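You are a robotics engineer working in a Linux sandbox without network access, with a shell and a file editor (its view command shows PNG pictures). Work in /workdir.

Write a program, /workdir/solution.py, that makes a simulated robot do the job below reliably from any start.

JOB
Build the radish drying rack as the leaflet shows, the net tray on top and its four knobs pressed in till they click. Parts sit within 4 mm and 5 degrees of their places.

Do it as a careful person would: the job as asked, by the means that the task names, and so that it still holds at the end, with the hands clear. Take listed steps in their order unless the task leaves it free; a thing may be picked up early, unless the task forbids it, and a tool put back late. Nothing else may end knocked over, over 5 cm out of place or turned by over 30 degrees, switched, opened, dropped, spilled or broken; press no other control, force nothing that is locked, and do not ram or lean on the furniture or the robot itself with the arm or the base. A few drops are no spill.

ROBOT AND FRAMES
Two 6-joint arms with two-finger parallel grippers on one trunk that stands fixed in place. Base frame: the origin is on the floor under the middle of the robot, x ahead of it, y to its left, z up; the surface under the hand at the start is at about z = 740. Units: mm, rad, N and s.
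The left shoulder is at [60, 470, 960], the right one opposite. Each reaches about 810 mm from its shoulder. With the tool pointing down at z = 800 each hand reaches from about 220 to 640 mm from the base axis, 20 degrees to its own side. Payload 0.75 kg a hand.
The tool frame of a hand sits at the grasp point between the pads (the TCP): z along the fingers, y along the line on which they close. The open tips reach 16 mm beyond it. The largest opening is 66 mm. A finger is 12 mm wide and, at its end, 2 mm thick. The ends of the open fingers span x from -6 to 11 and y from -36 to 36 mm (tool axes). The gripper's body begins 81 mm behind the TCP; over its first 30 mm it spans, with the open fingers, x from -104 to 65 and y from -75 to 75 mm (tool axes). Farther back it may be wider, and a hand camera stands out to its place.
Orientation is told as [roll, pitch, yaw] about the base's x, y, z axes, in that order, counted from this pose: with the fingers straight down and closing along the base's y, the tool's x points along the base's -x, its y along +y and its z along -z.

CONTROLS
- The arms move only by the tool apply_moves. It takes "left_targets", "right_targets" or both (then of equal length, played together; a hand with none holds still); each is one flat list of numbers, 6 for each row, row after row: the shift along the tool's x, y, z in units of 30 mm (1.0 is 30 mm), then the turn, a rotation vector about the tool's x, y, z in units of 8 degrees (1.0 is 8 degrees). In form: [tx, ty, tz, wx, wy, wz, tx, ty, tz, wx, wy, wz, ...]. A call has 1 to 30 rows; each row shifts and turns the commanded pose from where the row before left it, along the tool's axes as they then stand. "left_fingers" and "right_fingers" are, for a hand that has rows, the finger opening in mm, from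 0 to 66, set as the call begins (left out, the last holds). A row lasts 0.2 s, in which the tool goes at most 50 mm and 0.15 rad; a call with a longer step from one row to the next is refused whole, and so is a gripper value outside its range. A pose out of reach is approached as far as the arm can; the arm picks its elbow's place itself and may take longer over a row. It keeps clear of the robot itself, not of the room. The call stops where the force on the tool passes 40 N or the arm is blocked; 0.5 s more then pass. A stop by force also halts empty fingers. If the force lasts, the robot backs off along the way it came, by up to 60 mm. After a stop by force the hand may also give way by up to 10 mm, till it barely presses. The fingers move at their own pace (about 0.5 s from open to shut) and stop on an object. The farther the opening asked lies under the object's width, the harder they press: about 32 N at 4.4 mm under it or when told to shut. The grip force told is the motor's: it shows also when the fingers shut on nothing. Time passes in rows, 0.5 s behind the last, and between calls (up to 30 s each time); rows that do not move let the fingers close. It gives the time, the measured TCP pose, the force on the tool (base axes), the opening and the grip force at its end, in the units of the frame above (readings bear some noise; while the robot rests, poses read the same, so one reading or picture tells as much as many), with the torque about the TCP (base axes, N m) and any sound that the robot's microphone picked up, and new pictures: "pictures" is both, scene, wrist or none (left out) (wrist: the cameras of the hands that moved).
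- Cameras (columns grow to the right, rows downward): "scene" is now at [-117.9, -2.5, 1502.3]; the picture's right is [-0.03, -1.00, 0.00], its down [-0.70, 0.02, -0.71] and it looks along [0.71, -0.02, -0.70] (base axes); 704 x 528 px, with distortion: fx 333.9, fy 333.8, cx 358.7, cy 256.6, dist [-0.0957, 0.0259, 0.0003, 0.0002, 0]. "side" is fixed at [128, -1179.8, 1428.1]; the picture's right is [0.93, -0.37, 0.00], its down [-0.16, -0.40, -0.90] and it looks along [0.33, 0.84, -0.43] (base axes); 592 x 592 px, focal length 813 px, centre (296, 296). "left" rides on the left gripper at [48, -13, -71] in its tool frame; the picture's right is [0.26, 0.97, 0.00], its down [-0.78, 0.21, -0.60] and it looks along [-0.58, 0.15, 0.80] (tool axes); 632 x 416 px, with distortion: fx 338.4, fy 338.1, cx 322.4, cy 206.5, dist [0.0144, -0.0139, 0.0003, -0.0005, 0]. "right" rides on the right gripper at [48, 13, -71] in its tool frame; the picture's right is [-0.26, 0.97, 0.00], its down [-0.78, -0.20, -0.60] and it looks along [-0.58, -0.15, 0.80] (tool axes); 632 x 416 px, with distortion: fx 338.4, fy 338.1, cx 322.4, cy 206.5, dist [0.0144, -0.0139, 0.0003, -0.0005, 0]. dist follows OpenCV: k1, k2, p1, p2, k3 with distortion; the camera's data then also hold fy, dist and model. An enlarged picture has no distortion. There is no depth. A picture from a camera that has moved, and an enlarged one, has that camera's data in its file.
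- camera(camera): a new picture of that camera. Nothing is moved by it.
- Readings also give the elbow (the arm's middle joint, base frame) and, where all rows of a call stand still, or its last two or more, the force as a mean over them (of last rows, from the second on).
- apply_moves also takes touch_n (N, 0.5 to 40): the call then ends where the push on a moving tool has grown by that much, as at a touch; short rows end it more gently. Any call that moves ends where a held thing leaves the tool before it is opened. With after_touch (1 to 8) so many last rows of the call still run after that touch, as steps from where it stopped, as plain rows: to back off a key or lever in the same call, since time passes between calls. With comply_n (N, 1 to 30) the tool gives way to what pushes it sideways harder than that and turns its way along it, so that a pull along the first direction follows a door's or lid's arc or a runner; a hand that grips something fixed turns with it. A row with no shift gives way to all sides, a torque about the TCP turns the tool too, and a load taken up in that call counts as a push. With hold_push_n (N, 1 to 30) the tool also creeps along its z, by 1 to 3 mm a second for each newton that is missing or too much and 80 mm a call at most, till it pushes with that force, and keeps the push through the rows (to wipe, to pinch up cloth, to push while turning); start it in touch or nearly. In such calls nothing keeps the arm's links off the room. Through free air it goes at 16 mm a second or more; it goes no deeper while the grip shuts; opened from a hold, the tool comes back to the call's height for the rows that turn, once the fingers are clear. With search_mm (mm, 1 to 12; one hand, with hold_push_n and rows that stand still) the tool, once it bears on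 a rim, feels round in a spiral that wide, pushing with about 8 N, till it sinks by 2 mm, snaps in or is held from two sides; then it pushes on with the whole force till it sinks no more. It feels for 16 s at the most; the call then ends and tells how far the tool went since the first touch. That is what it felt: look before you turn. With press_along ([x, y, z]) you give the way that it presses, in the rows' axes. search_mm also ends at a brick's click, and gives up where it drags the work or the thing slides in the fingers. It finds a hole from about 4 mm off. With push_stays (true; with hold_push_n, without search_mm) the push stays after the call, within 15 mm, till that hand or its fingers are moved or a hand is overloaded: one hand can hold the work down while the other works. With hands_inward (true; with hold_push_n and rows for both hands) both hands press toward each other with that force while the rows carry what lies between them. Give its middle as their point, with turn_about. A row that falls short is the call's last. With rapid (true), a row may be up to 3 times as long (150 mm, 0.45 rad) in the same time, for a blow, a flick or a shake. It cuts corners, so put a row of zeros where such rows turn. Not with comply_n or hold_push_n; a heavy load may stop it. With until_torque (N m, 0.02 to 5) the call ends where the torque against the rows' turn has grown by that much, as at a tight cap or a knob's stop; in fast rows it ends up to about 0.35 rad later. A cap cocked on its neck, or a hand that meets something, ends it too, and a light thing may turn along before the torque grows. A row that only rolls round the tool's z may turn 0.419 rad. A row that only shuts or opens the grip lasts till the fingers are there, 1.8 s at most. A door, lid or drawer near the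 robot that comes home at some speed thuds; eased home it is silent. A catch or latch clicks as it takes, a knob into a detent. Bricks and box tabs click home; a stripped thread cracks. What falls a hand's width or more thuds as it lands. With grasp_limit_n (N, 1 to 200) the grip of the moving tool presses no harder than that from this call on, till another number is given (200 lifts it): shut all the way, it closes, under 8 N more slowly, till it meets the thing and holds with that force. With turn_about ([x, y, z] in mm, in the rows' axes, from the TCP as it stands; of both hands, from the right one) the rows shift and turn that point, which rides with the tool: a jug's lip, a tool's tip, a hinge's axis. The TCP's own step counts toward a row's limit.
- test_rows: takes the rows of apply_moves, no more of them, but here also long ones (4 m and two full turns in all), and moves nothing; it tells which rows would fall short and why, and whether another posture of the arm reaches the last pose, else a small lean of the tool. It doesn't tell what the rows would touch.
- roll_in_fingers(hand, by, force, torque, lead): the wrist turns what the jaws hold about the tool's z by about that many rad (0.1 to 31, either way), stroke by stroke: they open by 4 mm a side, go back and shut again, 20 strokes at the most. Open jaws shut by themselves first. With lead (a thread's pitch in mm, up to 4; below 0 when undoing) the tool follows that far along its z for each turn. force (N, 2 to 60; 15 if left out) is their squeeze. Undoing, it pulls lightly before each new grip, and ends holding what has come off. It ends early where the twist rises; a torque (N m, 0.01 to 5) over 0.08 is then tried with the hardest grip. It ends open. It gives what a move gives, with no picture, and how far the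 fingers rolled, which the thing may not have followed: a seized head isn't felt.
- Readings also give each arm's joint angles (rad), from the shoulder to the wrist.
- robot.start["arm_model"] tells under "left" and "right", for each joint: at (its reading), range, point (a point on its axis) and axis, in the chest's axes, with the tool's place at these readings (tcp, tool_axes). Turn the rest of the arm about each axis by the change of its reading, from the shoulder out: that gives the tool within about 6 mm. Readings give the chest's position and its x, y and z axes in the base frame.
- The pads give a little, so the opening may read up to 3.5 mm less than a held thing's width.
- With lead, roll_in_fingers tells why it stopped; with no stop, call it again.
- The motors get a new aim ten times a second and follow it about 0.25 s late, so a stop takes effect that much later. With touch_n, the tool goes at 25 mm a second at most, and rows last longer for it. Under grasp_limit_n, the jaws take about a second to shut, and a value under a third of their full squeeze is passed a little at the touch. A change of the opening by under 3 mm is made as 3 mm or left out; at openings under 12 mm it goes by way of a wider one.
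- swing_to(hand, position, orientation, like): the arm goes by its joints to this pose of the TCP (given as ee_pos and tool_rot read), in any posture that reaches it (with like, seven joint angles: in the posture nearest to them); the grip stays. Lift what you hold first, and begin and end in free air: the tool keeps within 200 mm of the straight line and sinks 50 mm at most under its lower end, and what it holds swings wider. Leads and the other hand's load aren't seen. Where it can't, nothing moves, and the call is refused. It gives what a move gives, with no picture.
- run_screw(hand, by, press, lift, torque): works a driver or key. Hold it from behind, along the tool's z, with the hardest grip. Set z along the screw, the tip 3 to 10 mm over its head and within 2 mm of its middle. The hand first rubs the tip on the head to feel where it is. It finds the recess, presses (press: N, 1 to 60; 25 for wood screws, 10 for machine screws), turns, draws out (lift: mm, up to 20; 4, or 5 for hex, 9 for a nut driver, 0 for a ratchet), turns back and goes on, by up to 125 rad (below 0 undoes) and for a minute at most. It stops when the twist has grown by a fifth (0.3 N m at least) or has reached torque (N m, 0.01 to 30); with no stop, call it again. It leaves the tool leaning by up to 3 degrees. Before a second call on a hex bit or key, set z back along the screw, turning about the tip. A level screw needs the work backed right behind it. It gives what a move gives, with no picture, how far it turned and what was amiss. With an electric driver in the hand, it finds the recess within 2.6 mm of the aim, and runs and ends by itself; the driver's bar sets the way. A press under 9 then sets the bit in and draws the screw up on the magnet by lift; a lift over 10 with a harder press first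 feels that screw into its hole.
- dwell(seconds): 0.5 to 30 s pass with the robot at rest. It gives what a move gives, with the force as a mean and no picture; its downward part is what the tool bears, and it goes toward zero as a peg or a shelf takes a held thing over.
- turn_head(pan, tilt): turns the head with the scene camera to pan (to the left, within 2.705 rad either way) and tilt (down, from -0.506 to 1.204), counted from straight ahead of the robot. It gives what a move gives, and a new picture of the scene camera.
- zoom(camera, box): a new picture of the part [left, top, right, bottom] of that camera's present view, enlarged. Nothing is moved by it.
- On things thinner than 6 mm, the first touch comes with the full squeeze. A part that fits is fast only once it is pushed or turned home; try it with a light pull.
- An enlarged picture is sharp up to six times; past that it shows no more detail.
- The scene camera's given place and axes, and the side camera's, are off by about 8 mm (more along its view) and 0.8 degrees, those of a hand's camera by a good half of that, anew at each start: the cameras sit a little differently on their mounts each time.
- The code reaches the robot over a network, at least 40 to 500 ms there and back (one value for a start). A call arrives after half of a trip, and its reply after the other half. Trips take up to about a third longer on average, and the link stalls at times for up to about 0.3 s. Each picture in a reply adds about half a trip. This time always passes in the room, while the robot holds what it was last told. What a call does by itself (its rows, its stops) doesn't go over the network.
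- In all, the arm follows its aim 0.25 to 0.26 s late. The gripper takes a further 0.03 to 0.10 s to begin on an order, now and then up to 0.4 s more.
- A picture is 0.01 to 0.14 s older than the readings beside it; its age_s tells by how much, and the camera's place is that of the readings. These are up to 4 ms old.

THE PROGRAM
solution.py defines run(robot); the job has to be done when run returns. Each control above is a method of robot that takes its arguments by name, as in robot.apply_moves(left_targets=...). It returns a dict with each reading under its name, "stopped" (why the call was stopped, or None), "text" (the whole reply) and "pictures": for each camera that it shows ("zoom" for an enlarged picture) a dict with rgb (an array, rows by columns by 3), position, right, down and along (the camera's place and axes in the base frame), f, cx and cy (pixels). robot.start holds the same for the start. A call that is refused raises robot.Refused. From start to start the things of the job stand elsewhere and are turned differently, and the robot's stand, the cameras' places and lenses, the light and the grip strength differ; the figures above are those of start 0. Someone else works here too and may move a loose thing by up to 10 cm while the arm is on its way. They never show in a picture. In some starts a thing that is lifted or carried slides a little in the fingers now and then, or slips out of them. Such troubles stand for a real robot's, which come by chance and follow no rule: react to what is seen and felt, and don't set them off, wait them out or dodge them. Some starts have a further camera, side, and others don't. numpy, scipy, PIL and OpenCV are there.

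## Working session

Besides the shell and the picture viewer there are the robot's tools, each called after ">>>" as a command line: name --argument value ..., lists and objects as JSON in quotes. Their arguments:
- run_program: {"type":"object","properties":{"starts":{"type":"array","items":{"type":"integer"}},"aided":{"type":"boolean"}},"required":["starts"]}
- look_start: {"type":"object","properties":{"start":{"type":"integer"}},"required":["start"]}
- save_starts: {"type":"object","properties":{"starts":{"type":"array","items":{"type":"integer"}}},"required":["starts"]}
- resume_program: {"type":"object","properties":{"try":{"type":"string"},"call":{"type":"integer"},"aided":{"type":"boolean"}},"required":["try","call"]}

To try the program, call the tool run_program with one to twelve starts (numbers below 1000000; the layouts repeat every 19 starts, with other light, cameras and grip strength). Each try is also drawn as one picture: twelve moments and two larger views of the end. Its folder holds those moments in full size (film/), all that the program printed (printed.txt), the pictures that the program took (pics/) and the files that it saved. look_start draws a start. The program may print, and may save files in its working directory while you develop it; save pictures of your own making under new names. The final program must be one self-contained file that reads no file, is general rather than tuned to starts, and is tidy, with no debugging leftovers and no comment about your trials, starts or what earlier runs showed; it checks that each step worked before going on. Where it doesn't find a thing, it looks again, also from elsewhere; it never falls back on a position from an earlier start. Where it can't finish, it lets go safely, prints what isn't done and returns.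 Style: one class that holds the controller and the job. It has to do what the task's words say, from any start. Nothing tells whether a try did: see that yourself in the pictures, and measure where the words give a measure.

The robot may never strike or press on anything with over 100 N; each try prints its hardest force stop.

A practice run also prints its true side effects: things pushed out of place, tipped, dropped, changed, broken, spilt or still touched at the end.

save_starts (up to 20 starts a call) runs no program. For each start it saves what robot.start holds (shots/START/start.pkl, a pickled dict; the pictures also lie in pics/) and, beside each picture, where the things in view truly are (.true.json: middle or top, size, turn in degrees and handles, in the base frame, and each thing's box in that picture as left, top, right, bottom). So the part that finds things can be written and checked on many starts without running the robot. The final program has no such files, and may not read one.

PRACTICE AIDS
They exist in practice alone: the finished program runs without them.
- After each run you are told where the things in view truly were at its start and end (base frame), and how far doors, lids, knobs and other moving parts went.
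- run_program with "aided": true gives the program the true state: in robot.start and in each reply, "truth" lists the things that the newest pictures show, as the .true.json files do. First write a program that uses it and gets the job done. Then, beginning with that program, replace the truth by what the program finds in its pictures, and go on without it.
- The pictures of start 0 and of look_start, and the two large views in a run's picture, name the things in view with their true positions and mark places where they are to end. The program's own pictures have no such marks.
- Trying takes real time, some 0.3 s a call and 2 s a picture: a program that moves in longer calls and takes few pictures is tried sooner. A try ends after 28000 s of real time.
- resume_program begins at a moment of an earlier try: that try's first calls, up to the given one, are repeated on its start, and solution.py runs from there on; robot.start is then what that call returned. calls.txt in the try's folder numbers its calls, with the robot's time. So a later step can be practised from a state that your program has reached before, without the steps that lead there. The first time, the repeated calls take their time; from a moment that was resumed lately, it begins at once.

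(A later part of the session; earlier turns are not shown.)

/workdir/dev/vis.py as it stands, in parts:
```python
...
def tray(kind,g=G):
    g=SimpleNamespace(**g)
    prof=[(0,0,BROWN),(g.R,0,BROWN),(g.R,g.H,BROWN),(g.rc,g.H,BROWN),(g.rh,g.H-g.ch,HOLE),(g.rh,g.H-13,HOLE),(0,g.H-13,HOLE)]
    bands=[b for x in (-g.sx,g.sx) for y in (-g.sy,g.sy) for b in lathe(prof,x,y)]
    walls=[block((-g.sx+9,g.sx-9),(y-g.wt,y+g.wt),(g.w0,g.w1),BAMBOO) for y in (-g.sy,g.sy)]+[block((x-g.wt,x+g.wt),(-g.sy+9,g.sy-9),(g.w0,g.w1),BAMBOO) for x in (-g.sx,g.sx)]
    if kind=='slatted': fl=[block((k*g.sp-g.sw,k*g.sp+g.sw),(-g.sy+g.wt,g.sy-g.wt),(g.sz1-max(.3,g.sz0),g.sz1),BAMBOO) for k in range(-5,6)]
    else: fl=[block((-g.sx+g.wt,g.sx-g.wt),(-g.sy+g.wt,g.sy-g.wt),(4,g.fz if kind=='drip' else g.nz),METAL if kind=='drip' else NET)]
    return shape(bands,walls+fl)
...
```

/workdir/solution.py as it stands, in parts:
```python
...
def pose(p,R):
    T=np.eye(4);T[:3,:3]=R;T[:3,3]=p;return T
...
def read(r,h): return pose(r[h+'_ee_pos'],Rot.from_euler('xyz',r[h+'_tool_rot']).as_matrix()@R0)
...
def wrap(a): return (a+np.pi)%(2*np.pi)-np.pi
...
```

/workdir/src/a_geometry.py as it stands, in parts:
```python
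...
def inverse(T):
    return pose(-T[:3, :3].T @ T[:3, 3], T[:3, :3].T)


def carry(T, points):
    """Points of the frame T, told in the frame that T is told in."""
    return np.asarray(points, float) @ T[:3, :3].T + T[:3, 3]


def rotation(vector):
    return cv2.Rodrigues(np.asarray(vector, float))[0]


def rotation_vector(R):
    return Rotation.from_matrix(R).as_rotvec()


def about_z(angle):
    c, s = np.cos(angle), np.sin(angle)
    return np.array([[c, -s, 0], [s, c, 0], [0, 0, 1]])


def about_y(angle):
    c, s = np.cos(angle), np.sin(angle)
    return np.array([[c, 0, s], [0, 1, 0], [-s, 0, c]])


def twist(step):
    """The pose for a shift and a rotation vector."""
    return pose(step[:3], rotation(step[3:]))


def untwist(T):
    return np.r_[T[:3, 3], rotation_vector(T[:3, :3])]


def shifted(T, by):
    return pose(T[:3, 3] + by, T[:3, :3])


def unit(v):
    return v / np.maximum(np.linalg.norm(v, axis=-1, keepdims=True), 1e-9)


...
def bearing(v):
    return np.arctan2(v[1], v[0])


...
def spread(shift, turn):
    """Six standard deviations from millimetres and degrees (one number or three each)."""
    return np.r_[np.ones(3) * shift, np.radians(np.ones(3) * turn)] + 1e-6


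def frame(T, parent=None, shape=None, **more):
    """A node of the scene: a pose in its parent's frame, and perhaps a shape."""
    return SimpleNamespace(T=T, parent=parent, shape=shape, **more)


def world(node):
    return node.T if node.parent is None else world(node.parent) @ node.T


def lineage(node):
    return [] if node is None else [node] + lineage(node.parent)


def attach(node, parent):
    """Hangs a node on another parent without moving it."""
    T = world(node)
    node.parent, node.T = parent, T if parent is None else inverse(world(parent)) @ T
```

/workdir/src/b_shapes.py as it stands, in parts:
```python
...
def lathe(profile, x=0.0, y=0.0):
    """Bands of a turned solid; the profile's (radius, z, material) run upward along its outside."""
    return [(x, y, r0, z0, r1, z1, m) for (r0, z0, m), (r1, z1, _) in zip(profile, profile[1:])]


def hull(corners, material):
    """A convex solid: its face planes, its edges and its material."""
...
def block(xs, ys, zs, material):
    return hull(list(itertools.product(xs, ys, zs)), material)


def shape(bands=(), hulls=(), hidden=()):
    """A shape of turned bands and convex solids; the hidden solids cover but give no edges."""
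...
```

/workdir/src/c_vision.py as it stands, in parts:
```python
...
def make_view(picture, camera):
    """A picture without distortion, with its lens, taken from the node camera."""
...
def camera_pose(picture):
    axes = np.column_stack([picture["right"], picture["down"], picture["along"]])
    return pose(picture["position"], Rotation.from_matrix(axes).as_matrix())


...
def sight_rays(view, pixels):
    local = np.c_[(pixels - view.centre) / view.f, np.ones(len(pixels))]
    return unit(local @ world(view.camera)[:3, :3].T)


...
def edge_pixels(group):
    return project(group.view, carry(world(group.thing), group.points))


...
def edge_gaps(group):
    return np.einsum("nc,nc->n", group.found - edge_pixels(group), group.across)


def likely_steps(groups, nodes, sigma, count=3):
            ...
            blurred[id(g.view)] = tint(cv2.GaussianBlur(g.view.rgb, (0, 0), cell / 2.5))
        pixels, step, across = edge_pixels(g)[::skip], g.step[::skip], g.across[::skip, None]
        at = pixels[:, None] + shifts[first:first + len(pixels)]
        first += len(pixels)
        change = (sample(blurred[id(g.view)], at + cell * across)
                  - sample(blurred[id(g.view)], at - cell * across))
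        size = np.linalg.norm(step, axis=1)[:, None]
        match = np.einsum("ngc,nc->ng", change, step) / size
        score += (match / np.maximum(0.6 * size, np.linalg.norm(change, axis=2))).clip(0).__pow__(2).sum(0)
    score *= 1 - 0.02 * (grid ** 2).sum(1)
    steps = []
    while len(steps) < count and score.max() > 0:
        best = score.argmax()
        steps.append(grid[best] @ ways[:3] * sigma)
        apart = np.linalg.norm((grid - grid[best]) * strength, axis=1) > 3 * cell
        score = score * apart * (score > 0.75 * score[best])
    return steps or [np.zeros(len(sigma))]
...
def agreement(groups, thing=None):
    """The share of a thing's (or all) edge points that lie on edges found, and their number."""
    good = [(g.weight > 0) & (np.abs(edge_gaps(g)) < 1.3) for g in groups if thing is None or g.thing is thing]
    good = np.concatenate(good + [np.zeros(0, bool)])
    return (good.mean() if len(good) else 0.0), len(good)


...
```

View /workdir/runs/005_start2/film/04_62s.png

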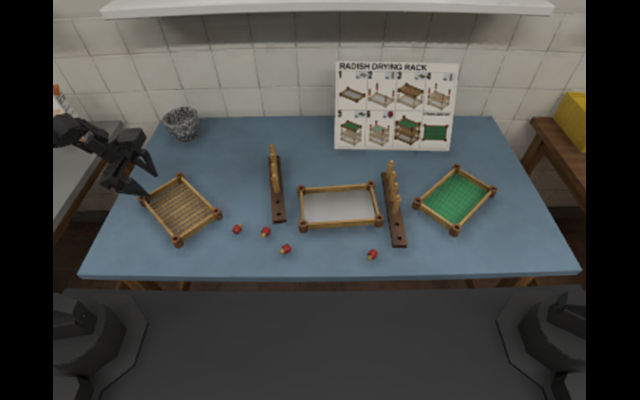

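View /workdir/my/g.png

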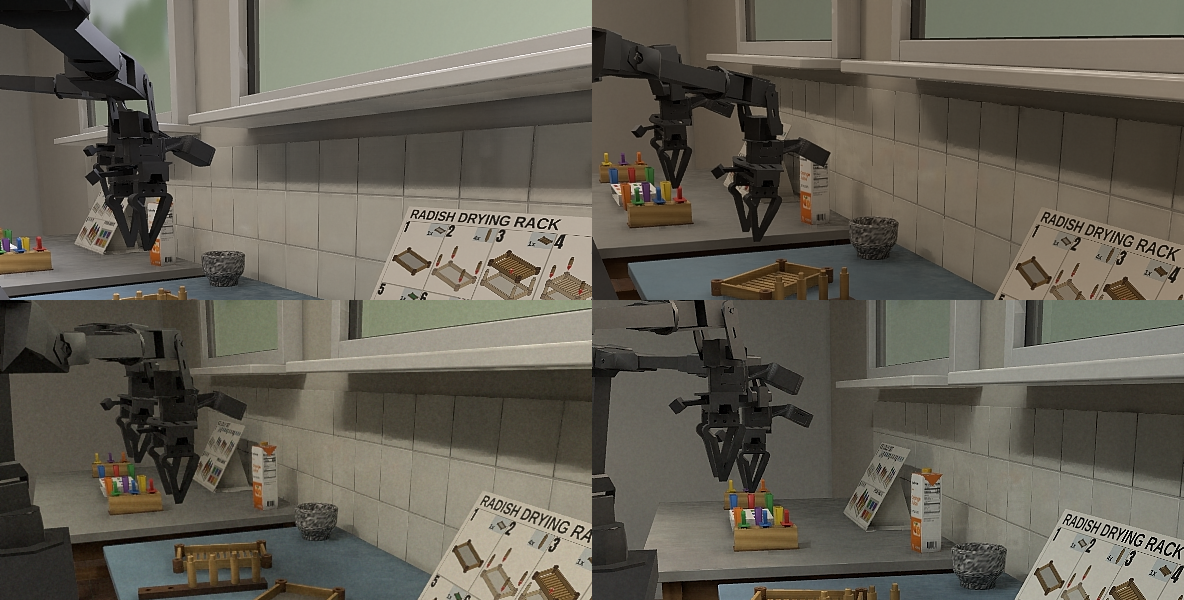

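```bash
cd /workdir; sed -i 's/score += (match \/ np.maximum(0.6 \* size, np.linalg.norm(change, axis=2))).clip(0).__pow__(2).sum(0)/score += ((match \/ np.maximum(0.6 * size, np.linalg.norm(change, axis=2))).clip(0) ** 2).sum(0)/' src/c_vision.py
cat > src/0_head.py <<'EOF'
"""Builds the radish drying rack: drip tray, posts, slatted tray, posts, net tray, knobs.

The parts are found by fitting their shapes to the edges in the pictures. Lengths are in mm,
angles in rad unless a name or a note says degrees.
"""

import itertools
from types import SimpleNamespace

import cv2
import numpy as np
from scipy.optimize import least_squares
from scipy.spatial import ConvexHull
from scipy.spatial.transform import Rotation

TABLE_Z = 740.0


EOF
cat > src/d_parts.py <<'EOF'
# ---------------------------------------------------------------- the kit

TRAY_HEIGHT, POST_BODY, PEG = 32.0, 58.0, 12.0
WALL_TOP, FLOOR_TOP = 27.1, 7.7
POST_RADIUS, KNOB_RADIUS, KNOB_HEAD = 9.47, 11.65, 19.15
CORNERS = [np.array([x, y, TRAY_HEIGHT]) for x in (-110, 110) for y in (-68, 68)]
HOLES = [np.array([x, 0, 16.0]) for x in range(-120, 121, 48)]
FLOORS = {"drip tray": METAL, "slatted tray": BAMBOO, "net tray": NET}
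LOWER_PEG = [(0, -11.8, BAMBOO), (4.7, -11.8, BAMBOO), (5.9, -10.6, BAMBOO)]


def tray_shape(floor):
    bush = [(0, 0, BROWN), (13.42, 0, BROWN), (13.42, 31.8, BROWN), (7.7, 31.8, BROWN),
            (6.15, 30.5, HOLE), (6.15, 18.8, HOLE), (0, 18.8, HOLE)]
    solids = [block((-101, 101), (y - 4, y + 4), (4.1, WALL_TOP), BAMBOO) for y in (-68, 68)]
    solids += [block((x - 4, x + 4), (-59, 59), (4.1, WALL_TOP), BAMBOO) for x in (-110, 110)]
    if floor == BAMBOO:
        solids += [block((x - 5.9, x + 5.9), (-64, 64), (4.85, FLOOR_TOP), floor)
                   for x in 17.63 * np.arange(-5, 6)]
    else:
        solids.append(block((-106, 106), (-64, 64), (4, FLOOR_TOP), floor))
    return shape([band for x, y, _ in CORNERS for band in lathe(bush, x, y)], solids)


def post_shape():
    half = LOWER_PEG + [(5.9, 0, BAMBOO), (POST_RADIUS, 0, BAMBOO)]
    return shape(lathe(half + [(r, POST_BODY - z, m) for r, z, m in half[::-1]]))


def knob_shape():
    head = [(5.9, 0), (10.9, 0), (KNOB_RADIUS, 3.6), (KNOB_RADIUS, 14.15), (9.05, KNOB_HEAD), (0, KNOB_HEAD)]
    return shape(lathe(LOWER_PEG + [(r, z, RED) for r, z in head]))


def board_shape():
    holes = [band for x, _, z in HOLES for band in lathe([(6.43, z + 0.05, HOLE), (0, z + 0.05, HOLE)], x)]
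    return shape(holes, [block((-142, 142), (-20, 20), (0, 16), BOARD)])


def skin(form, pitch=7.0):
    """Points spread over a shape's edges and round faces."""
    points = [np.linspace(a, b, int(np.linalg.norm(b - a) / pitch) + 2) for a, b in form.lines]
    for x, y, r0, z0, r1, z1, _ in form.bands:
        for r, z in np.linspace((r0, z0), (r1, z1), int(abs(z1 - z0) / pitch) + 2):
            phi = np.linspace(0, 2 * np.pi, int(r) + 2)
            points.append(np.c_[x + r * np.cos(phi), y + r * np.sin(phi), np.full(len(phi), z)])
    points = np.concatenate(points)
    points = points[np.argsort(-points[:, 2], kind="stable")]
    return points[np.unique(np.round(points / 5), axis=0, return_index=True)[1]]


SHAPES = {kind: tray_shape(floor) for kind, floor in FLOORS.items()}
SHAPES.update({"post": post_shape(), "knob": knob_shape(), "board": board_shape()})
SKINS = {kind: skin(form) for kind, form in SHAPES.items()}
BOXES = {kind: block(*zip(form.low, form.high), DARK) for kind, form in SHAPES.items()}


def part(kind, T, parent=None):
    """A part; trays and boards have their origin underneath, posts and knobs above the lower peg."""
    return frame(T, parent, SHAPES[kind], kind=kind)


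EOF
cat > src/e_arms.py <<'EOF'
# ---------------------------------------------------------------- arms and hands

UPPER_ARM, UPPER_BEND, FOREARM, HAND_LENGTH = 305.86, 0.196, 300.0, 199.8
JOINT_LOW = np.array([-1.9, -1.5, 0.6, -2.6, 0.22, -2.98])
JOINT_HIGH = np.array([1.9, 1.15, 2.95, 2.6, 2.12, 2.98])
FRICTION = np.array([3.0, 10.0, 8.0, 4.0, 5.0, 2.5]) / 1000
SAG = np.array([0, -8.0, 0, 0, 0, 0]) / 1000
ERROR_SPREAD = np.r_[np.full(6, 0.05), spread(12, 1.2), spread(1, 0.3)]
MOUNTS = {"left": (48, -12.7, -70, -0.544, -0.4181, 1.2642),
          "right": (48, 12.7, -70, -0.4479, -0.5822, 1.7592)}
HAND_BODY = [block((-28, 28), (-75, 75), (-115, -78), DARK), block((-112, 0), (-32, 32), (-160, -86), DARK),
             block((25, 67), (-30, 30), (-110, -62), DARK), block((-38, 38), (-45, 45), (-225, -110), DARK)]


def finger_shape(side):
    blade = [(x, y, 16.2) for x in (-1.55, 8.36) for y in (0, 2)]
    blade += [(x, y, -39.7) for x, y in ((21.1, 5.46), (19.67, 26.3), (-21.43, 5.46), (-20.43, 26.3))]
    knuckle = [(x, y, z) for y in (2, 30)
               for x, z in ((19.6, -36.7), (28.6, -45.7), (32.6, -53.7), (29.6, -65), (-22.4, -39.7), (-30.4, -65))]
    return shape([], [hull(np.multiply(blade, (1, side, 1)), DARK)], [hull(np.multiply(knuckle, (1, side, 1)), DARK)])


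def make_arm(name):
    """An arm: its joints as read (q) and as commanded (aim), its errors, and the nodes of its hand."""
    side = 1 if name == "left" else -1
    hand = frame(np.eye(4))
    return SimpleNamespace(
        name=name, side=side, shoulder=np.array([60.0, 470 * side, 960]), hand=hand, held=None,
        signs=np.array([-side, 1, 1, -side, 1, -side]), q=None, aim=None, way=np.zeros(6), sag=SAG.copy(),
        errors=np.zeros(18), slack=np.eye(4), sightings=[], width=66.0,
        camera=frame(twist(np.array(MOUNTS[name])), hand),
        fingers=[frame(np.eye(4), hand, finger_shape(s), kind="finger") for s in (-1, 1)])


def elbow_and_wrist(q):
    upper, fore = q[1] + UPPER_BEND, q[1] + q[2]
    elbow = UPPER_ARM * np.array([np.sin(upper), 0, np.cos(upper)])
    return np.array([elbow, elbow + FOREARM * np.array([np.sin(fore), 0, np.cos(fore)])]) @ about_z(q[0]).T


def forward(q):
    """The tool's pose, seen from the shoulder."""
    R = about_z(q[0]) @ about_y(q[1] + q[2]) @ about_z(q[3]) @ about_y(q[4]) @ about_z(q[5])
    return pose(elbow_and_wrist(q)[1] + HAND_LENGTH * R[:, 2], R)


def backward(T):
    """The joints for a tool pose seen from the shoulder, elbow up; None if it lies too far."""
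    wrist = T[:3, 3] - HAND_LENGTH * T[:3, 2]
    out, span = np.hypot(*wrist[:2]), np.linalg.norm(wrist)
    cosine = (UPPER_ARM ** 2 + span ** 2 - FOREARM ** 2) / (2 * UPPER_ARM * span)
    if cosine > 1:
        return None
    upper = np.arctan2(out, wrist[2]) - np.arccos(cosine)
    fore = np.arctan2(out - UPPER_ARM * np.sin(upper), wrist[2] - UPPER_ARM * np.cos(upper))
    M = (about_z(bearing(wrist)) @ about_y(fore)).T @ T[:3, :3]
    return np.array([bearing(wrist), upper - UPPER_BEND, fore - upper + UPPER_BEND, np.arctan2(M[1, 2], M[0, 2]),
                     np.arccos(np.clip(M[2, 2], -1, 1)), np.arctan2(M[2, 1], -M[2, 0])])


def jacobian(q):
    """How the tool shifts and turns, in base axes, with each joint."""
    T = forward(q)
    moved = [forward(q + step) for step in 1e-5 * np.eye(6)]
    return 1e5 * np.array([np.r_[M[:3, 3] - T[:3, 3], rotation_vector(M[:3, :3] @ T[:3, :3].T)] for M in moved]).T


def modelled_pose(arm, q, errors):
    """Where the hand truly is at these readings, given the errors of the joints, the base and the tool."""
    return shifted(twist(errors[6:12]) @ forward(q + errors[:6]) @ twist(errors[12:]), arm.shoulder)


def hand_pose(arm, q):
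    return modelled_pose(arm, q, arm.errors) @ arm.slack


def joints_for(arm, T, margin=0.0):
    """The readings that truly put the hand at T; None if they lie beyond the limits less a margin."""
    errors = arm.errors
    q = backward(inverse(twist(errors[6:12])) @ shifted(T, -arm.shoulder) @ inverse(twist(errors[12:]) @ arm.slack))
    if q is None:
        return None
    q = wrap(q - errors[:6])
    return q if np.all((q > JOINT_LOW + margin) & (q < JOINT_HIGH - margin)) else None


def learn_errors(arm):
    """Fits the arm's errors to the poses in which its camera has seen the hand."""
    def misses(x):
        return np.concatenate([untwist(inverse(modelled_pose(arm, q, x * ERROR_SPREAD)) @ T) / doubt
                               for q, T, doubt in arm.sightings] + [x])

    arm.errors = least_squares(misses, arm.errors / ERROR_SPREAD, loss="soft_l1", f_scale=2.5, max_nfev=12).x * ERROR_SPREAD


def leaning(heading, tilt, roll=0.0):
    """A tool that points down and leans its tips toward heading, the camera behind them; degrees of tilt and roll."""
    return about_z(heading) @ about_y(np.pi - np.radians(tilt)) @ about_z(np.radians(roll))


def rows_between(aims):
    """The rows of apply_moves that take the commanded pose through these joint aims."""
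    poses = [forward(aim) for aim in aims]
    steps = [untwist(inverse(A) @ B) for A, B in zip(poses, poses[1:])]
    return np.array(steps) / np.r_[np.full(3, 30), np.full(3, np.radians(8))]


def joint_line(start, end, step=38.0, eased=True):
    """Joint vectors from start (left out) to end, with the tool going step mm a row at most."""
    A, B = forward(start), forward(end)
    length = max(np.abs(end - start)[:3].max() * 400, np.linalg.norm(B[:3, 3] - A[:3, 3]))
    count = int(max(length / step, np.abs(end - start).max() / 0.12)) + 1
    while True:
        share = np.arange(count + 1) / count
        share = 0.2 * share + 0.4 * (1 - np.cos(np.pi * share)) if eased else share
        path = start + np.outer(share, end - start)
        rows = rows_between(path)
        excess = max(np.linalg.norm(rows[:, :3], axis=1).max() * 30 / step, np.linalg.norm(rows[:, 3:], axis=1).max() / 0.88)
        if excess <= 1:
            return list(path[1:])
        count = int(count * excess) + 1


EOF
cat > build.py <<'EOF'
import sys,glob
parts=sorted(glob.glob('/workdir/src/*.py'))
s=''.join(open(p).read() for p in parts)
for extra in sys.argv[1:]: s+='\n\n'+open(f'/workdir/dev/{extra}.py').read()
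open('/workdir/solution.py','w').write(s.rstrip('\n')+'\n')
compile(s,'solution.py','exec');print(len(s.splitlines()),'lines')
EOF
cat > dev/lib.py <<'EOF'
import glob,time,pickle,json,sys
for _p in sorted(glob.glob('/workdir/src/*.py')): exec(compile(open(_p).read(),_p,'exec'))
np.set_printoptions(precision=2,suppress=True,linewidth=170)
def draw(view,groups,scale=2):
    im=cv2.resize(view.rgb.clip(0,255).astype(np.uint8),None,fx=scale,fy=scale,interpolation=cv2.INTER_CUBIC)
    for g in groups:
        if g.view is not view: continue
        ok=(g.weight>0)&(np.abs(edge_gaps(g))<1.3) if hasattr(g,'weight') else np.ones(len(g.points),bool)
        for p,o in zip(edge_pixels(g),ok):
            cv2.circle(im,tuple(int(x) for x in np.round(((p+.5)*scale-.5)*16)),14 if scale<3 else 24,(0,255,0) if o else (255,0,255),-1,cv2.LINE_AA,4)
    return im
def mont(ims,n,path,scale=1):
    h=max(i.shape[0] for i in ims);w=max(i.shape[1] for i in ims)
    ims=[np.pad(i,((0,h-i.shape[0]),(0,w-i.shape[1]),(0,0))) for i in ims]
    while len(ims)%n: ims.append(ims[0]*0)
    m=np.vstack([np.hstack(ims[i:i+n]) for i in range(0,len(ims),n)])
    if scale!=1: m=cv2.resize(m,None,fx=scale,fy=scale,interpolation=cv2.INTER_AREA if scale<1 else cv2.INTER_CUBIC)
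    cv2.imwrite(path,m[...,::-1])
EOF
python -c "
exec(open('dev/lib.py').read())
print({k:len(v) for k,v in SKINS.items()})
s=pickle.load(open('shots/0/start.pkl','rb'));v=make_view(s['pictures']['scene'],frame(camera_pose(s['pictures']['scene'])))
col=v.rgb[340:420,358].mean(1);print(col.round(0))
for row in (376,380,384):
  r=sight_rays(v,np.array([[358.,row]]))[0];e=world(v.camera)[:3,3];print(row,[(e+r*(z-e[2])/r[2]).round(0) for z in (740,800,833)])
"
```

```text
{'drip tray': 932, 'slatted tray': 1700, 'net tray': 932, 'post': 142, 'knob': 79, 'board': 244}
[168. 169. 169. 168. 167. 166. 164. 164. 165. 167. 169. 169. 166. 164. 164. 165. 164. 164. 163. 161. 161. 164. 166. 167. 167. 166. 167. 169. 171. 171. 171. 169. 163.
 131.  84.  63.  63.  64.  59.  48.  40.  38.  38.  38.  38.  37.  37.  37.  36.  36.  39.  61.  90.  94.  92.  91.  91.  91.  92.  91.  91.  91.  91.  90.  90.  90.
  90.  91.  90.  90.  90.  90.  90.  91.  91.  91.  90.  90.  89.  89.]
376 [array([248., -12., 740.]), array([220., -12., 800.]), array([204., -11., 833.])]
380 [array([238., -12., 740.]), array([210., -11., 800.]), array([195., -11., 833.])]
384 [array([229., -12., 740.]), array([201., -11., 800.]), array([186., -11., 833.])]
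```

```bash
cd /workdir; df -h . | tail -1; du -sh runs
cat > src/f_room.py <<'EOF'
# ---------------------------------------------------------------- room to move

SAFE_GAP = 25.0
PLATFORM = np.array([(x, y, z) for y in range(-700, 701, 14)
                     for x, z in ((175, 805), (175, 835), (145, 835), (115, 835), (85, 835))], float)


def clearance(arm, q, points, width, load=None):
    """The least gap between the table or the points and the arm at q, with its load if one is given."""
    T = hand_pose(arm, q)
    solids = [(solid, T) for solid in HAND_BODY]
    for side, finger in zip((-1, 1), arm.fingers):
        solids += [(solid, T @ pose((0, side * width / 2, 0))) for solid in finger.shape.solids]
    gaps = [carry(P, edges)[..., 2].min() - TABLE_Z for (_, edges, _), P in solids]
    if load is not None:
        solids.append((BOXES[load.kind], T @ load.T))
        gaps.append(carry(T @ load.T, SKINS[load.kind])[:, 2].min() - TABLE_Z)
    elbow, wrist = arm.shoulder + elbow_and_wrist(q)
    along = ((points - elbow) @ (wrist - elbow) / FOREARM ** 2).clip(0, 1)
    gaps.append(np.linalg.norm(points - elbow - np.outer(along, wrist - elbow), axis=1).min() - 45)
    points = points[np.linalg.norm(points - T[:3, 3], axis=1) < 280]
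    if len(points):
        for (planes, _, _), P in solids:
            normals = planes[:, :3] @ P[:3, :3].T
            gaps.append((normals @ points.T + (planes[:, 3] - normals @ P[:3, 3])[:, None]).max(0).min())
    return min(gaps)


def raised(arm, q, level, pull):
    """The joints for the same hand, lifted to a level and drawn toward the shoulder, further if need be."""
    T = hand_pose(arm, q)
    inward = unit((arm.shoulder - T[:3, 3]) * (1, 1, 0))
    for more in range(0, 200, 30):
        found = joints_for(arm, shifted(T, max(0, level - T[2, 3]) * UP + (pull + more) * inward))
        if found is not None:
            return found
    return q


def route(arm, goal, points):
    """A path of joint vectors to goal, as low and direct as the points allow; None if all would touch."""
    def gap(q):
        return clearance(arm, q, points, arm.width, arm.held)

    ends = [(hand_pose(arm, q)[:3, 3], gap(q)) for q in (arm.q, goal)]
    low = min(place[2] for place, _ in ends)
    detours = sorted(itertools.product(range(0, 361, 40), (0, 70, 140)), key=lambda d: d[0] + 1.3 * d[1])
    best, best_lack = None, 0.7 * SAFE_GAP
    for lift, pull in detours:
        stops = [arm.q] + [raised(arm, q, low + lift, pull) for q in (arm.q, goal)] + [goal]
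        lack = 0.0
        for q in (q for a, b in zip(stops, stops[1:]) for q in joint_line(a, b, 22, eased=False)):
            place = hand_pose(arm, q)[:3, 3]
            wanted = min([SAFE_GAP] + [free + 0.2 * np.linalg.norm(place - end) - 3 for end, free in ends])
            found = gap(q)
            lack = max(lack, SAFE_GAP * (wanted - found) / max(wanted, 4.0))
            if lack >= best_lack:
                break
        if lack < best_lack:
            best, best_lack = stops, lack
        if lack <= 0:
            break
    if best is None:
        return None
    return [q for a, b in zip(best, best[1:]) if np.abs(a - b).max() > 1e-4 for q in joint_line(a, b)] + [goal]


EOF
cat > src/h_job.py <<'EOF'
# ---------------------------------------------------------------- the job

class Trouble(Exception):
    """A step did not go as planned."""


class RackBuilder:
    """Drives both arms and builds the rack."""

    def __init__(self, robot):
        self.robot = robot
        self.arms = [make_arm("left"), make_arm("right")]
        self.things, self.fence = [], np.zeros((0, 3))
        self.head = frame(np.eye(4))
        self.read(robot.start)
        for arm in self.arms:
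            arm.aim = arm.q.copy()

    # ------------------------------------------------------------ moving

    def read(self, reply):
        for arm in self.arms:
            arm.q = np.delete(reply[f"{arm.name}_joint angles"], 2) * arm.signs
            arm.width = reply[f"{arm.name}_gripper_width"]
            arm.force = np.array(reply[f"{arm.name}_ft_force"])
            arm.hand.T = hand_pose(arm, arm.q)
            for side, finger in zip((-1, 1), arm.fingers):
                finger.T = pose((0, side * arm.width / 2, 0))

    def send(self, arm, aims, opening=None, **options):
        """Takes the commanded pose through these joint aims."""
        aims = [q for a, b in zip([arm.aim] + aims, aims) for q in joint_line(a, b, 48, eased=False)]
        if opening is not None:
            options[f"{arm.name}_fingers"] = opening
        for first in range(0, len(aims), 30):
            batch = aims[first:first + 30]
            options[f"{arm.name}_targets"] = rows_between([arm.aim] + batch).ravel().tolist()
            reply = self.robot.apply_moves(**options)
            self.read(reply)
            if reply["stopped"] or "out of reach" in reply["text"]:
                arm.aim, arm.way, arm.sag = arm.q + SAG, np.zeros(6), SAG.copy()
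                raise Trouble(f"the {arm.name} arm stopped: {reply['stopped'] or 'out of reach'}")
            arm.aim = batch[-1]
        return reply

    def drive(self, arm, path, free=True, **options):
        """Moves the joints along a path, each aimed ahead by its friction; in free air, learns how they sag."""
        q, aims = arm.q, []
        for goal in path:
            moves = np.abs(goal - q) > 0.0011
            arm.way = np.where(moves, np.sign(goal - q), arm.way)
            if not aims and len(path) > 1:
                aims.append(q + FRICTION * arm.way + arm.sag)
            q = np.where(moves, goal, q)
            aims.append(q + FRICTION * arm.way + arm.sag)
        reply = self.send(arm, aims, **options)
        if free:
            arm.sag = arm.aim - arm.q - FRICTION * arm.way
        return reply

    def settle(self, arm, T, tries=4):
        """Nudges the hand onto a pose close by."""
        goal = self.reach(arm, T)
        for _ in range(tries):
            miss = untwist(inverse(T) @ arm.hand.T)
            if np.linalg.norm(miss[:3]) < 0.8 and np.linalg.norm(miss[3:]) < 0.004:
                break
            self.drive(arm, [goal])

    def reach(self, arm, T):
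        q = joints_for(arm, T)
        if q is None:
            raise Trouble(f"the {arm.name} arm cannot reach")
        return q

    def glide(self, arm, T, step=12.0, **options):
        """Moves the hand on a straight line, step mm a row at most."""
        start = arm.hand.T
        way = untwist(inverse(start) @ T)
        count = int(max(np.linalg.norm(way[:3]), 200 * np.linalg.norm(way[3:])) / step) + 1
        path = [self.reach(arm, start @ twist(way * share)) for share in np.arange(1, count + 1) / count]
        return self.drive(arm, path, **options)

    def obstacles(self, *left_out):
        things = [t for t in self.things if not any(t is other for other in left_out)]
        return np.concatenate([PLATFORM, self.fence] + [carry(world(t), SKINS[t.kind]) for t in things])

    def travel(self, arm, T, **options):
        """Takes the hand to T, clear of everything."""
        arm.slack = np.eye(4)
        path = route(arm, self.reach(arm, T), self.obstacles(arm.held))
        if path is None:
            raise Trouble(f"no free way for the {arm.name} arm")
        self.drive(arm, path, **options)

    def grip(self, arm, opening):
        return self.send(arm, [arm.aim] * 2, opening=opening)

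    def park(self, arm):
        T = pose((330, 640 * arm.side, 1060), leaning(0.56 * arm.side, 0))
        if np.linalg.norm(arm.hand.T[:3, 3] - T[:3, 3]) > 40:
            self.travel(arm, T)

    # ------------------------------------------------------------ seeing

    def hand_view(self, arm):
        return make_view(self.send(arm, [arm.aim], pictures="wrist")["pictures"][arm.name], arm.camera)

    def calibrate(self, arm, tray):
        """Finds where the camera sits on the hand, and the arm's errors, from pictures of a tray."""
        centre = world(tray)[:3, 3]
        heading = bearing(centre - arm.shoulder)
        out = about_z(heading)[:, 0]
        near = max(0.0, np.linalg.norm((centre - arm.shoulder)[:2]) - 500)
        stations = ((20, 190, 0, 0, 0), (-110, 150, 0, 28, 0), (-20, 170, 0, 15, 80), (0, 190, 0, 30, 160),
                    (-20, 170, 0, 15, -80), (-40, 170, 1.3, 25, 0), (-40, 170, -1.3, 25, 0))
        for ahead, height, turn, tilt, roll in stations:
            T = pose(centre + (ahead - near) * out + height * UP, leaning(heading + turn, tilt, roll))
            if joints_for(arm, T, 0.05) is None:
                continue
            self.travel(arm, T, opening=66)
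            view = self.hand_view(arm)
            if not arm.sightings:
                for doubt in (spread((3, 3, 6), 0.4), spread(1, 0.3)):
                    fit([view], arm.fingers, [(arm.camera, doubt)])
            doubt = spread(*((14, 3.5), (8, 2.5), (5, 1.5))[min(len(arm.sightings), 2)])
            groups, left = fit([view], self.things + arm.fingers, [(arm.hand, doubt)], wanted=self.things)
            share, count = agreement(groups)
            self.note('calib', view, groups, share=share, count=count, miss=deg(untwist(inverse(hand_pose(arm, arm.q)) @ arm.hand.T)), left=deg(left[0]))
            if share > 0.7 and count > 60:
                arm.sightings.append((arm.q, arm.hand.T, left[0] + spread(0.5, 0.12)))
                learn_errors(arm)
                arm.hand.T = hand_pose(arm, arm.q)


def run(robot):
    RackBuilder(robot).work()
EOF
cat > dev/dbg.py <<'EOF'
import pickle,time,traceback
np.set_printoptions(precision=1,suppress=True,linewidth=200)
def deg(x): return np.round(np.r_[x[:3],np.degrees(x[3:])],2)
class Log:
    def __init__(s,robot): s.robot=robot;s.log=[('start',{},robot.start)];s.start=robot.start;s.Refused=robot.Refused;s.truth=robot.start.get('truth');s.t=0
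    def __getattr__(s,n):
        def f(**k):
            r=getattr(s.robot,n)(**k);s.log.append((n,k,r))
            if r.get('truth'): s.truth=r['truth']
            s.t=r.get('t',s.t)
            return r
        return f
    def save(s): pickle.dump(s.log,open('log.pkl','wb'))
LOG=open('dbg.txt','w')
def say(*a,**k):
    print(*a,*[f'{n}={np.round(v,2) if not isinstance(v,str) else v}' for n,v in k.items()],file=LOG,flush=True)
def draw(view,groups,scale=1.5):
    im=cv2.resize(view.rgb.clip(0,255).astype(np.uint8),None,fx=scale,fy=scale,interpolation=cv2.INTER_CUBIC)
    for g in groups:
        if g.view is not view: continue
        ok=(g.weight>0)&(np.abs(edge_gaps(g))<1.3) if hasattr(g,'weight') else np.ones(len(g.points),bool)
        for p,o in zip(edge_pixels(g),ok):
            cv2.circle(im,tuple(int(x) for x in np.round(((p+.5)*scale-.5)*16)),14,(0,255,0) if o else (255,0,255),-1,cv2.LINE_AA,4)
    return im
def _note(self,tag,view=None,groups=(),**k):
    n=len(self.robot.log)-1
    say(f'[{n} {self.robot.t:.0f}s] {tag}',**k)
    if view is not None: cv2.imwrite(f'fit_{n:03d}_{tag.replace(" ","_")}.jpg',draw(view,groups)[...,::-1])
RackBuilder.note=_note
EOF
cat > dev/e1.py <<'EOF'
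def truth_things(T):
    out=[];seen=set()
    for t in T:
        c=np.array(t['centre']);a=np.radians(t['yaw']);n=t['name']
        if (n,tuple(c)) in seen: continue
        seen.add((n,tuple(c)))
        if 'tray' in n: out.append(part(n,pose(c-[0,0,16],about_z(a))))
        elif 'knob' in n:
            R=about_z(a)@about_y(-np.pi/2);out.append(part('knob',pose(c-4.5*R[:,2],R)))
    P=np.array(sorted({tuple(t['centre']) for t in T if 'post' in t['name']}));dy=[o for o in out if o.kind=='drip tray'][0].T[1,3]
    for side in (P[P[:,1]>dy],P[P[:,1]<dy]):
        d=unit(side[-1]-side[0]);c=side.mean(0)-48*d
        b=part('board',pose([c[0],c[1],740],about_z(bearing(d))));out.append(b)
        for k in range(2,6): out.append(part('post',pose(HOLES[k]),b))
    return out
def root(n): return lineage(n)[-1]
class X(RackBuilder):
    def of(s,k): return [t for t in s.things if t.kind==k]
    def tr(s,name,near):
        T=[t for t in s.robot.truth if name in t['name']]
        if T: t=min(T,key=lambda t:np.linalg.norm(np.array(t['centre'])-near));say('   truth',t)
    def look(s,arm,target,tag,loose=()):
        view=s.hand_view(arm);scene=s.things+arm.fingers
        if arm.held:
            T0=arm.held.T;g,l=fit([view],scene,[(arm.held,spread(3,3))],wanted=[arm.held])
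            s.note(tag+' held',view,g,ag=agreement(g),moved=deg(untwist(inverse(T0)@arm.held.T)),left=deg(l[0]))
        r=root(target);T0=r.T;H0=arm.hand.T
        want=[t for t in s.things if root(t) is r]
        g,l=fit([view],scene,[(arm.hand,spread(1.5,.4)),(r,spread((3,3,0),(0,0,1.5)))]+[(p,spread(.3,(2,2,0))) for p in loose],wanted=want)
        arm.slack=inverse(modelled_pose(arm,arm.q,arm.errors))@arm.hand.T
        s.note(tag,view,g,ag=agreement(g),slack=deg(untwist(arm.slack)),moved=deg(untwist(inverse(T0)@r.T)))
        for p in loose: say('   post',deg(untwist(p.T)))
    def st(s,arm,T,tag,r=None):
        s.note(tag,miss=np.r_[arm.hand.T[:3,3]-T[:3,3],np.degrees(rotation_vector(arm.hand.T[:3,:3]@T[:3,:3].T))],F=arm.force,w=arm.width,uq=1000*(arm.aim-arm.q),sag=1000*arm.sag)
        if r:
            x=[l for l in r['text'].split('\n') if not l.startswith(('t:','left_','right_','chest','head'))]
            if x: say('   ',x)
    def setup(s,which=(0,1)):
        for a in s.arms: s.park(a)
        r=s.robot.turn_head(pan=0,tilt=0.85);s.read(r)
        s.things=truth_things(s.robot.truth)
        for i in which:
            s.calibrate(s.arms[i],s.of(('slatted tray','net tray')[i])[0]);say('errors',s.arms[i].errors*np.r_[[57.3]*6,[1]*3,[57.3]*3,[1]*3,[57.3]*3])
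            s.park(s.arms[i])
    def post(s,arm,post,tray,c,tilt=30):
        P=world(post);h=bearing(P[:3,3]-arm.shoulder)
        def G():
            P=world(post);return pose(carry(P,(0,0,42)),leaning(h,tilt))@pose((-2,0,-3))
        s.travel(arm,G()@pose((0,0,-50)),opening=40);s.look(arm,post,'pre',[post])
        T=G()@pose((0,0,-50));s.settle(arm,T);s.st(arm,T,'settled')
        T=G();s.glide(arm,T);s.st(arm,T,'glided');s.settle(arm,T);s.st(arm,T,'settled')
        s.look(arm,post,'at',[post]);T=G();s.settle(arm,T);s.st(arm,T,'settled')
        r=s.grip(arm,0);s.st(arm,T,'gripped',r);attach(post,arm.hand);arm.held=post
        for k in (8,16,30):
            T2=shifted(T,k*UP);r=s.glide(arm,T2,4,free=False);s.st(arm,T2,'lift',r)
        def S(z):
            p=carry(world(tray),CORNERS[c])+z*UP;H=pose(p,leaning(bearing(p-arm.shoulder),tilt))
            R=H[:3,:3]@post.T[:3,:3];w=np.cross(R[:,2],UP);R=rotation(w)@R
            return pose(p,R)@inverse(post.T)
        s.travel(arm,S(22));s.st(arm,S(22),'travelled');s.settle(arm,S(22));s.look(arm,tray,'hover')
        s.settle(arm,S(17));s.st(arm,S(17),'settled');s.look(arm,tray,'hover');s.settle(arm,S(16));s.st(arm,S(16),'settled')
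        T=S(0)
        for z in (8,0,-5,-10):
            r=s.glide(arm,shifted(T,z*UP),3,free=False);s.st(arm,T,f'down {z}',r)
        s.look(arm,tray,'in');s.tr('post',T[:3,3])
        s.glide(arm,arm.hand.T,3,free=False)
        r=s.grip(arm,40);s.st(arm,T,'opened',r)
        arm.held=None;post.parent=tray;post.T=pose(CORNERS[c])
        s.glide(arm,arm.hand.T@pose((0,0,-55)));s.look(arm,tray,'after',[post]);s.tr('post',T[:3,3])
    def work(s):
        s.setup((1,))
        arm=s.arms[1];tray=s.of('drip tray')[0]
        for p in ((140,-200,900),(140,-200,860),(140,-200,840),(140,-200,820),(140,-200,800),(170,-200,780),(190,-200,780),(210,-200,780),(230,-200,780)):
            path=joint_line(arm.aim,backward(shifted(pose(p,leaning(0,0)),-arm.shoulder)))
            say(p,s.robot.test_rows(right_targets=rows_between([arm.aim]+path).ravel().tolist())['text'][:200])
        posts=sorted([p for p in s.of('post') if world(p)[1,3]<tray.T[1,3]],key=lambda p:world(p)[0,3])
        cs=sorted(range(4),key=lambda c:np.linalg.norm(carry(tray.T,CORNERS[c])-arm.shoulder))
        s.post(arm,posts[0],tray,cs[1]);s.post(arm,posts[1],tray,cs[0])
        s.park(arm)
def run(robot):
    rb=Log(robot)
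    try: X(rb).work()
    except Exception: say(traceback.format_exc());print(traceback.format_exc())
    finally: rb.save()
EOF
python build.py dbg e1
```

```text
/dev/vda        252G  1.9G   80G   3% /
172M	runs
972 lines
```

>>> run_program --starts '[2]' --aided true

```text
start 2: the program ran to its end; ended at 74 s after 29 calls; force stops 0; side effects: none; picture: runs/006_start2/film.png
truly, at the start (base frame, mm): drip tray middle [487.0, -50.0, 756.0], turned -85.0 degrees; slatted tray middle [485.0, 441.0, 756.0], turned -134.0 degrees; net tray middle [515.0, -419.0, 756.0], turned 132.0 degrees; bamboo post middle [550.0, 143.0, 785.0], turned -81.0 degrees; bamboo post middle [463.0, -217.0, 785.0], turned -91.0 degrees; bamboo post middle [597.0, 151.0, 785.0], turned -81.0 degrees; bamboo post middle [511.0, -218.0, 785.0], turned -91.0 degrees; bamboo post middle [645.0, 158.0, 785.0], turned -81.0 degrees; bamboo post middle [559.0, -218.0, 785.0], turned -91.0 degrees; bamboo post middle [692.0, 166.0, 785.0], turned -81.0 degrees; bamboo post middle [607.0, -219.0, 785.0], turned -91.0 degrees; corner knob middle [392.0, 162.0, 752.0], turned 158.0 degrees; corner knob middle [316.0, -134.0, 752.0], turned 140.0 degrees; corner knob middle [407.0, 244.0, 752.0], turned -27.0 degrees; corner knob middle [336.0, 101.0, 752.0], turned 123.0 degrees; peg board middle [487.0, -218.0, 748.0], turned -91.0 degrees
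truly, at the end (base frame, mm): drip tray middle [487.0, -50.0, 756.0], turned -85.0 degrees; slatted tray middle [485.0, 441.0, 756.0], turned -134.0 degrees; net tray middle [515.0, -419.0, 756.0], turned 132.0 degrees; bamboo post middle [550.0, 143.0, 785.0], turned -81.0 degrees; bamboo post middle [463.0, -217.0, 785.0], turned -91.0 degrees; bamboo post middle [597.0, 151.0, 785.0], turned -81.0 degrees; bamboo post middle [511.0, -218.0, 785.0], turned -91.0 degrees; bamboo post middle [645.0, 158.0, 785.0], turned -81.0 degrees; bamboo post middle [559.0, -218.0, 785.0], turned -91.0 degrees; bamboo post middle [692.0, 166.0, 785.0], turned -81.0 degrees; bamboo post middle [607.0, -219.0, 785.0], turned -91.0 degrees; corner knob middle [392.0, 162.0, 752.0], turned 158.0 degrees; corner knob middle [316.0, -134.0, 752.0], turned 140.0 degrees; corner knob middle [407.0, 244.0, 752.0], turned -27.0 degrees; corner knob middle [336.0, 101.0, 752.0], turned 123.0 degrees
Traceback (most recent call last):
  File "solution.py", line 970, in run
    try: X(rb).work()
         ~~~~~~~~~~^^
  File "solution.py", line 966, in work
    s.post(arm,posts[0],tray,cs[1]);s.post(arm,posts[1],tray,cs[0])
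    ~~~~~~^^^^^^^^^^^^^^^^^^^^^^^^^
  File "solution.py", line 937, in post
    s.travel(arm,G()@pose((0,0,-50)),opening=40);s.look(arm,post,'pre',[post])
    ~~~~~~~~^^^^^^^^^^^^^^^^^^^^^^^^^^^^^^^^^^^^
  File "solution.py", line 809, in travel
    path = route(arm, self.reach(arm, T), self.obstacles(arm.held))
                      ~~~~~~~~~~^^^^^^^^
  File "solution.py", line 791, in reach
    raise Trouble(f"the {arm.name} arm cannot reach")
<run_path>.Trouble: the right arm cannot reach
```

```bash
cd /workdir; head -30 runs/006_start2/dbg.txt | cut -c1-260
```

```text
[5 17s] calib share=0.97 count=277 miss=[ 1.  -2.7 -0.4  0.7  3.7  4.9] left=[1.5 1.2 0.5 0.3 0.5 0.1]
[7 23s] calib share=0.96 count=396 miss=[-1.6 -0.5  4.6 -1.4  0.7 -0.1] left=[0.8 0.9 0.5 0.2 0.3 0.1]
[9 29s] calib share=0.98 count=250 miss=[ 0.5 -0.5  0.2 -0.2 -0.3  0.1] left=[1.5 1.9 0.6 0.6 0.5 0.3]
[11 35s] calib share=0.97 count=459 miss=[-0.5  0.3 -0.2 -0.   0.1 -0. ] left=[0.8 0.8 0.5 0.2 0.2 0.1]
[14 49s] calib share=0.9 count=787 miss=[-0.6 -0.2  0.5  0.  -0.1 -0. ] left=[0.2 0.7 0.3 0.2 0.1 0.1]
[16 53s] calib share=0.87 count=883 miss=[ 0.6 -0.3 -0.2 -0.1  0.1  0. ] left=[0.3 0.6 0.9 0.1 0.1 0.1]
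[19 66s] calib share=0.99 count=178 miss=[ 0.2 -0.2 -0.3  0.   0.1  0.1] left=[2.2 2.4 1.5 0.7 0.7 0.2]
errors [ 0.4  0.3 -1.1 -0.9  4.4  5.4 10.1 -2.  -0.7  0.3  0.4  0.1 -0.2 -0.1 -0.1 -0.2  0.   0. ]
(140, -200, 900) every row is in reach
(140, -200, 860) every row is in reach
(140, -200, 840) right hand would fall short: row 23, 24, 25 (row 23: the arm would meet the robot's body; short by 13.0 mm and 0.017 rad; no clear posture reaches the last pose from here)
(140, -200, 820) right hand would fall short: row 22, 23, 24, 25, 26 (row 22: the arm would meet the robot's body; short by 6.0 mm and 0.0 rad; no clear posture reaches the last pose from here)
(140, -200, 800) right hand would fall short: row 22, 23, 24, 25, 26 (row 22: the arm would meet the robot's body; short by 10.0 mm and 0.0 rad; no clear posture reaches the last pose from here)
(170, -200, 780) right hand would fall short: row 23, 24, 25, 26 (row 23: the arm would meet the robot's body; short by 3.0 mm and 0.0 rad; no clear posture reaches the last pose from here)
(190, -200, 780) right hand would fall short: row 25, 26 (row 25: the arm would meet the robot's body; short by 8.0 mm and 0.0 rad; no clear posture reaches the last pose from here; it does with the tool turned by [0.
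(210, -200, 780) every row is in reach
(230, -200, 780) every row is in reach
Traceback (most recent call last):
  File "solution.py", line 970, in run
    try: X(rb).work()
         ~~~~~~~~~~^^
  File "solution.py", line 966, in work
    s.post(arm,posts[0],tray,cs[1]);s.post(arm,posts[1],tray,cs[0])
    ~~~~~~^^^^^^^^^^^^^^^^^^^^^^^^^
  File "solution.py", line 937, in post
    s.travel(arm,G()@pose((0,0,-50)),opening=40);s.look(arm,post,'pre',[post])
    ~~~~~~~~^^^^^^^^^^^^^^^^^^^^^^^^^^^^^^^^^^^^
  File "solution.py", line 809, in travel
    path = route(arm, self.reach(arm, T), self.obstacles(arm.held))
                      ~~~~~~~~~~^^^^^^^^
```

```bash
cd /workdir; sed -i 's/((175, 805), (175, 835), (145, 835), (115, 835), (85, 835))/((190, 790), (190, 820), (190, 850), (160, 850), (130, 850), (100, 850))/' src/f_room.py
python - <<'EOF'
s=open('/workdir/dev/e1.py').read()
a=s.index("        for p in ((140,");b=s.index("        posts=sorted")
s=s[:a]+s[b:]
s=s.replace("s.post(arm,posts[0],tray,cs[1]);s.post(arm,posts[1],tray,cs[0])","s.post(arm,posts[0],tray,cs[1],20);s.post(arm,posts[1],tray,cs[0],15)")
open('/workdir/dev/e1.py','w').write(s)
EOF
python build.py dbg e1
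```

```text
969 lines
```

>>> run_program --starts '[2]' --aided true

```text
start 2: the program ran to its end; ended at 185 s after 109 calls; force stops 0; side effects: none; picture: runs/007_start2/film.png
truly, at the start (base frame, mm): drip tray middle [487.0, -50.0, 756.0], turned -85.0 degrees; slatted tray middle [485.0, 441.0, 756.0], turned -134.0 degrees; net tray middle [515.0, -419.0, 756.0], turned 132.0 degrees; bamboo post middle [550.0, 143.0, 785.0], turned -81.0 degrees; bamboo post middle [463.0, -217.0, 785.0], turned -91.0 degrees; bamboo post middle [597.0, 151.0, 785.0], turned -81.0 degrees; bamboo post middle [511.0, -218.0, 785.0], turned -91.0 degrees; bamboo post middle [645.0, 158.0, 785.0], turned -81.0 degrees; bamboo post middle [559.0, -218.0, 785.0], turned -91.0 degrees; bamboo post middle [692.0, 166.0, 785.0], turned -81.0 degrees; bamboo post middle [607.0, -219.0, 785.0], turned -91.0 degrees; corner knob middle [392.0, 162.0, 752.0], turned 158.0 degrees; corner knob middle [316.0, -134.0, 752.0], turned 140.0 degrees; corner knob middle [407.0, 244.0, 752.0], turned -27.0 degrees; corner knob middle [336.0, 101.0, 752.0], turned 123.0 degrees; peg board middle [487.0, -218.0, 748.0], turned -91.0 degrees
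truly, at the end (base frame, mm): drip tray middle [488.0, -50.0, 756.0], turned -85.0 degrees; slatted tray middle [485.0, 441.0, 756.0], turned -134.0 degrees; net tray middle [515.0, -419.0, 756.0], turned 132.0 degrees; bamboo post middle [550.0, 143.0, 785.0], turned -81.0 degrees; bamboo post middle [565.0, -153.0, 801.0], turned -91.0 degrees; bamboo post middle [597.0, 151.0, 785.0], turned -81.0 degrees; bamboo post middle [430.0, -166.0, 801.0], turned -80.0 degrees; bamboo post middle [645.0, 158.0, 785.0], turned -81.0 degrees; bamboo post middle [553.0, -220.0, 785.0], turned -90.0 degrees; bamboo post middle [692.0, 166.0, 785.0], turned -81.0 degrees; bamboo post middle [600.0, -220.0, 785.0], turned -90.0 degrees; corner knob middle [392.0, 162.0, 752.0], turned 158.0 degrees; corner knob middle [316.0, -134.0, 752.0], turned 140.0 degrees; corner knob middle [407.0, 244.0, 752.0], turned -27.0 degrees; corner knob middle [336.0, 101.0, 752.0], turned 123.0 degrees
```

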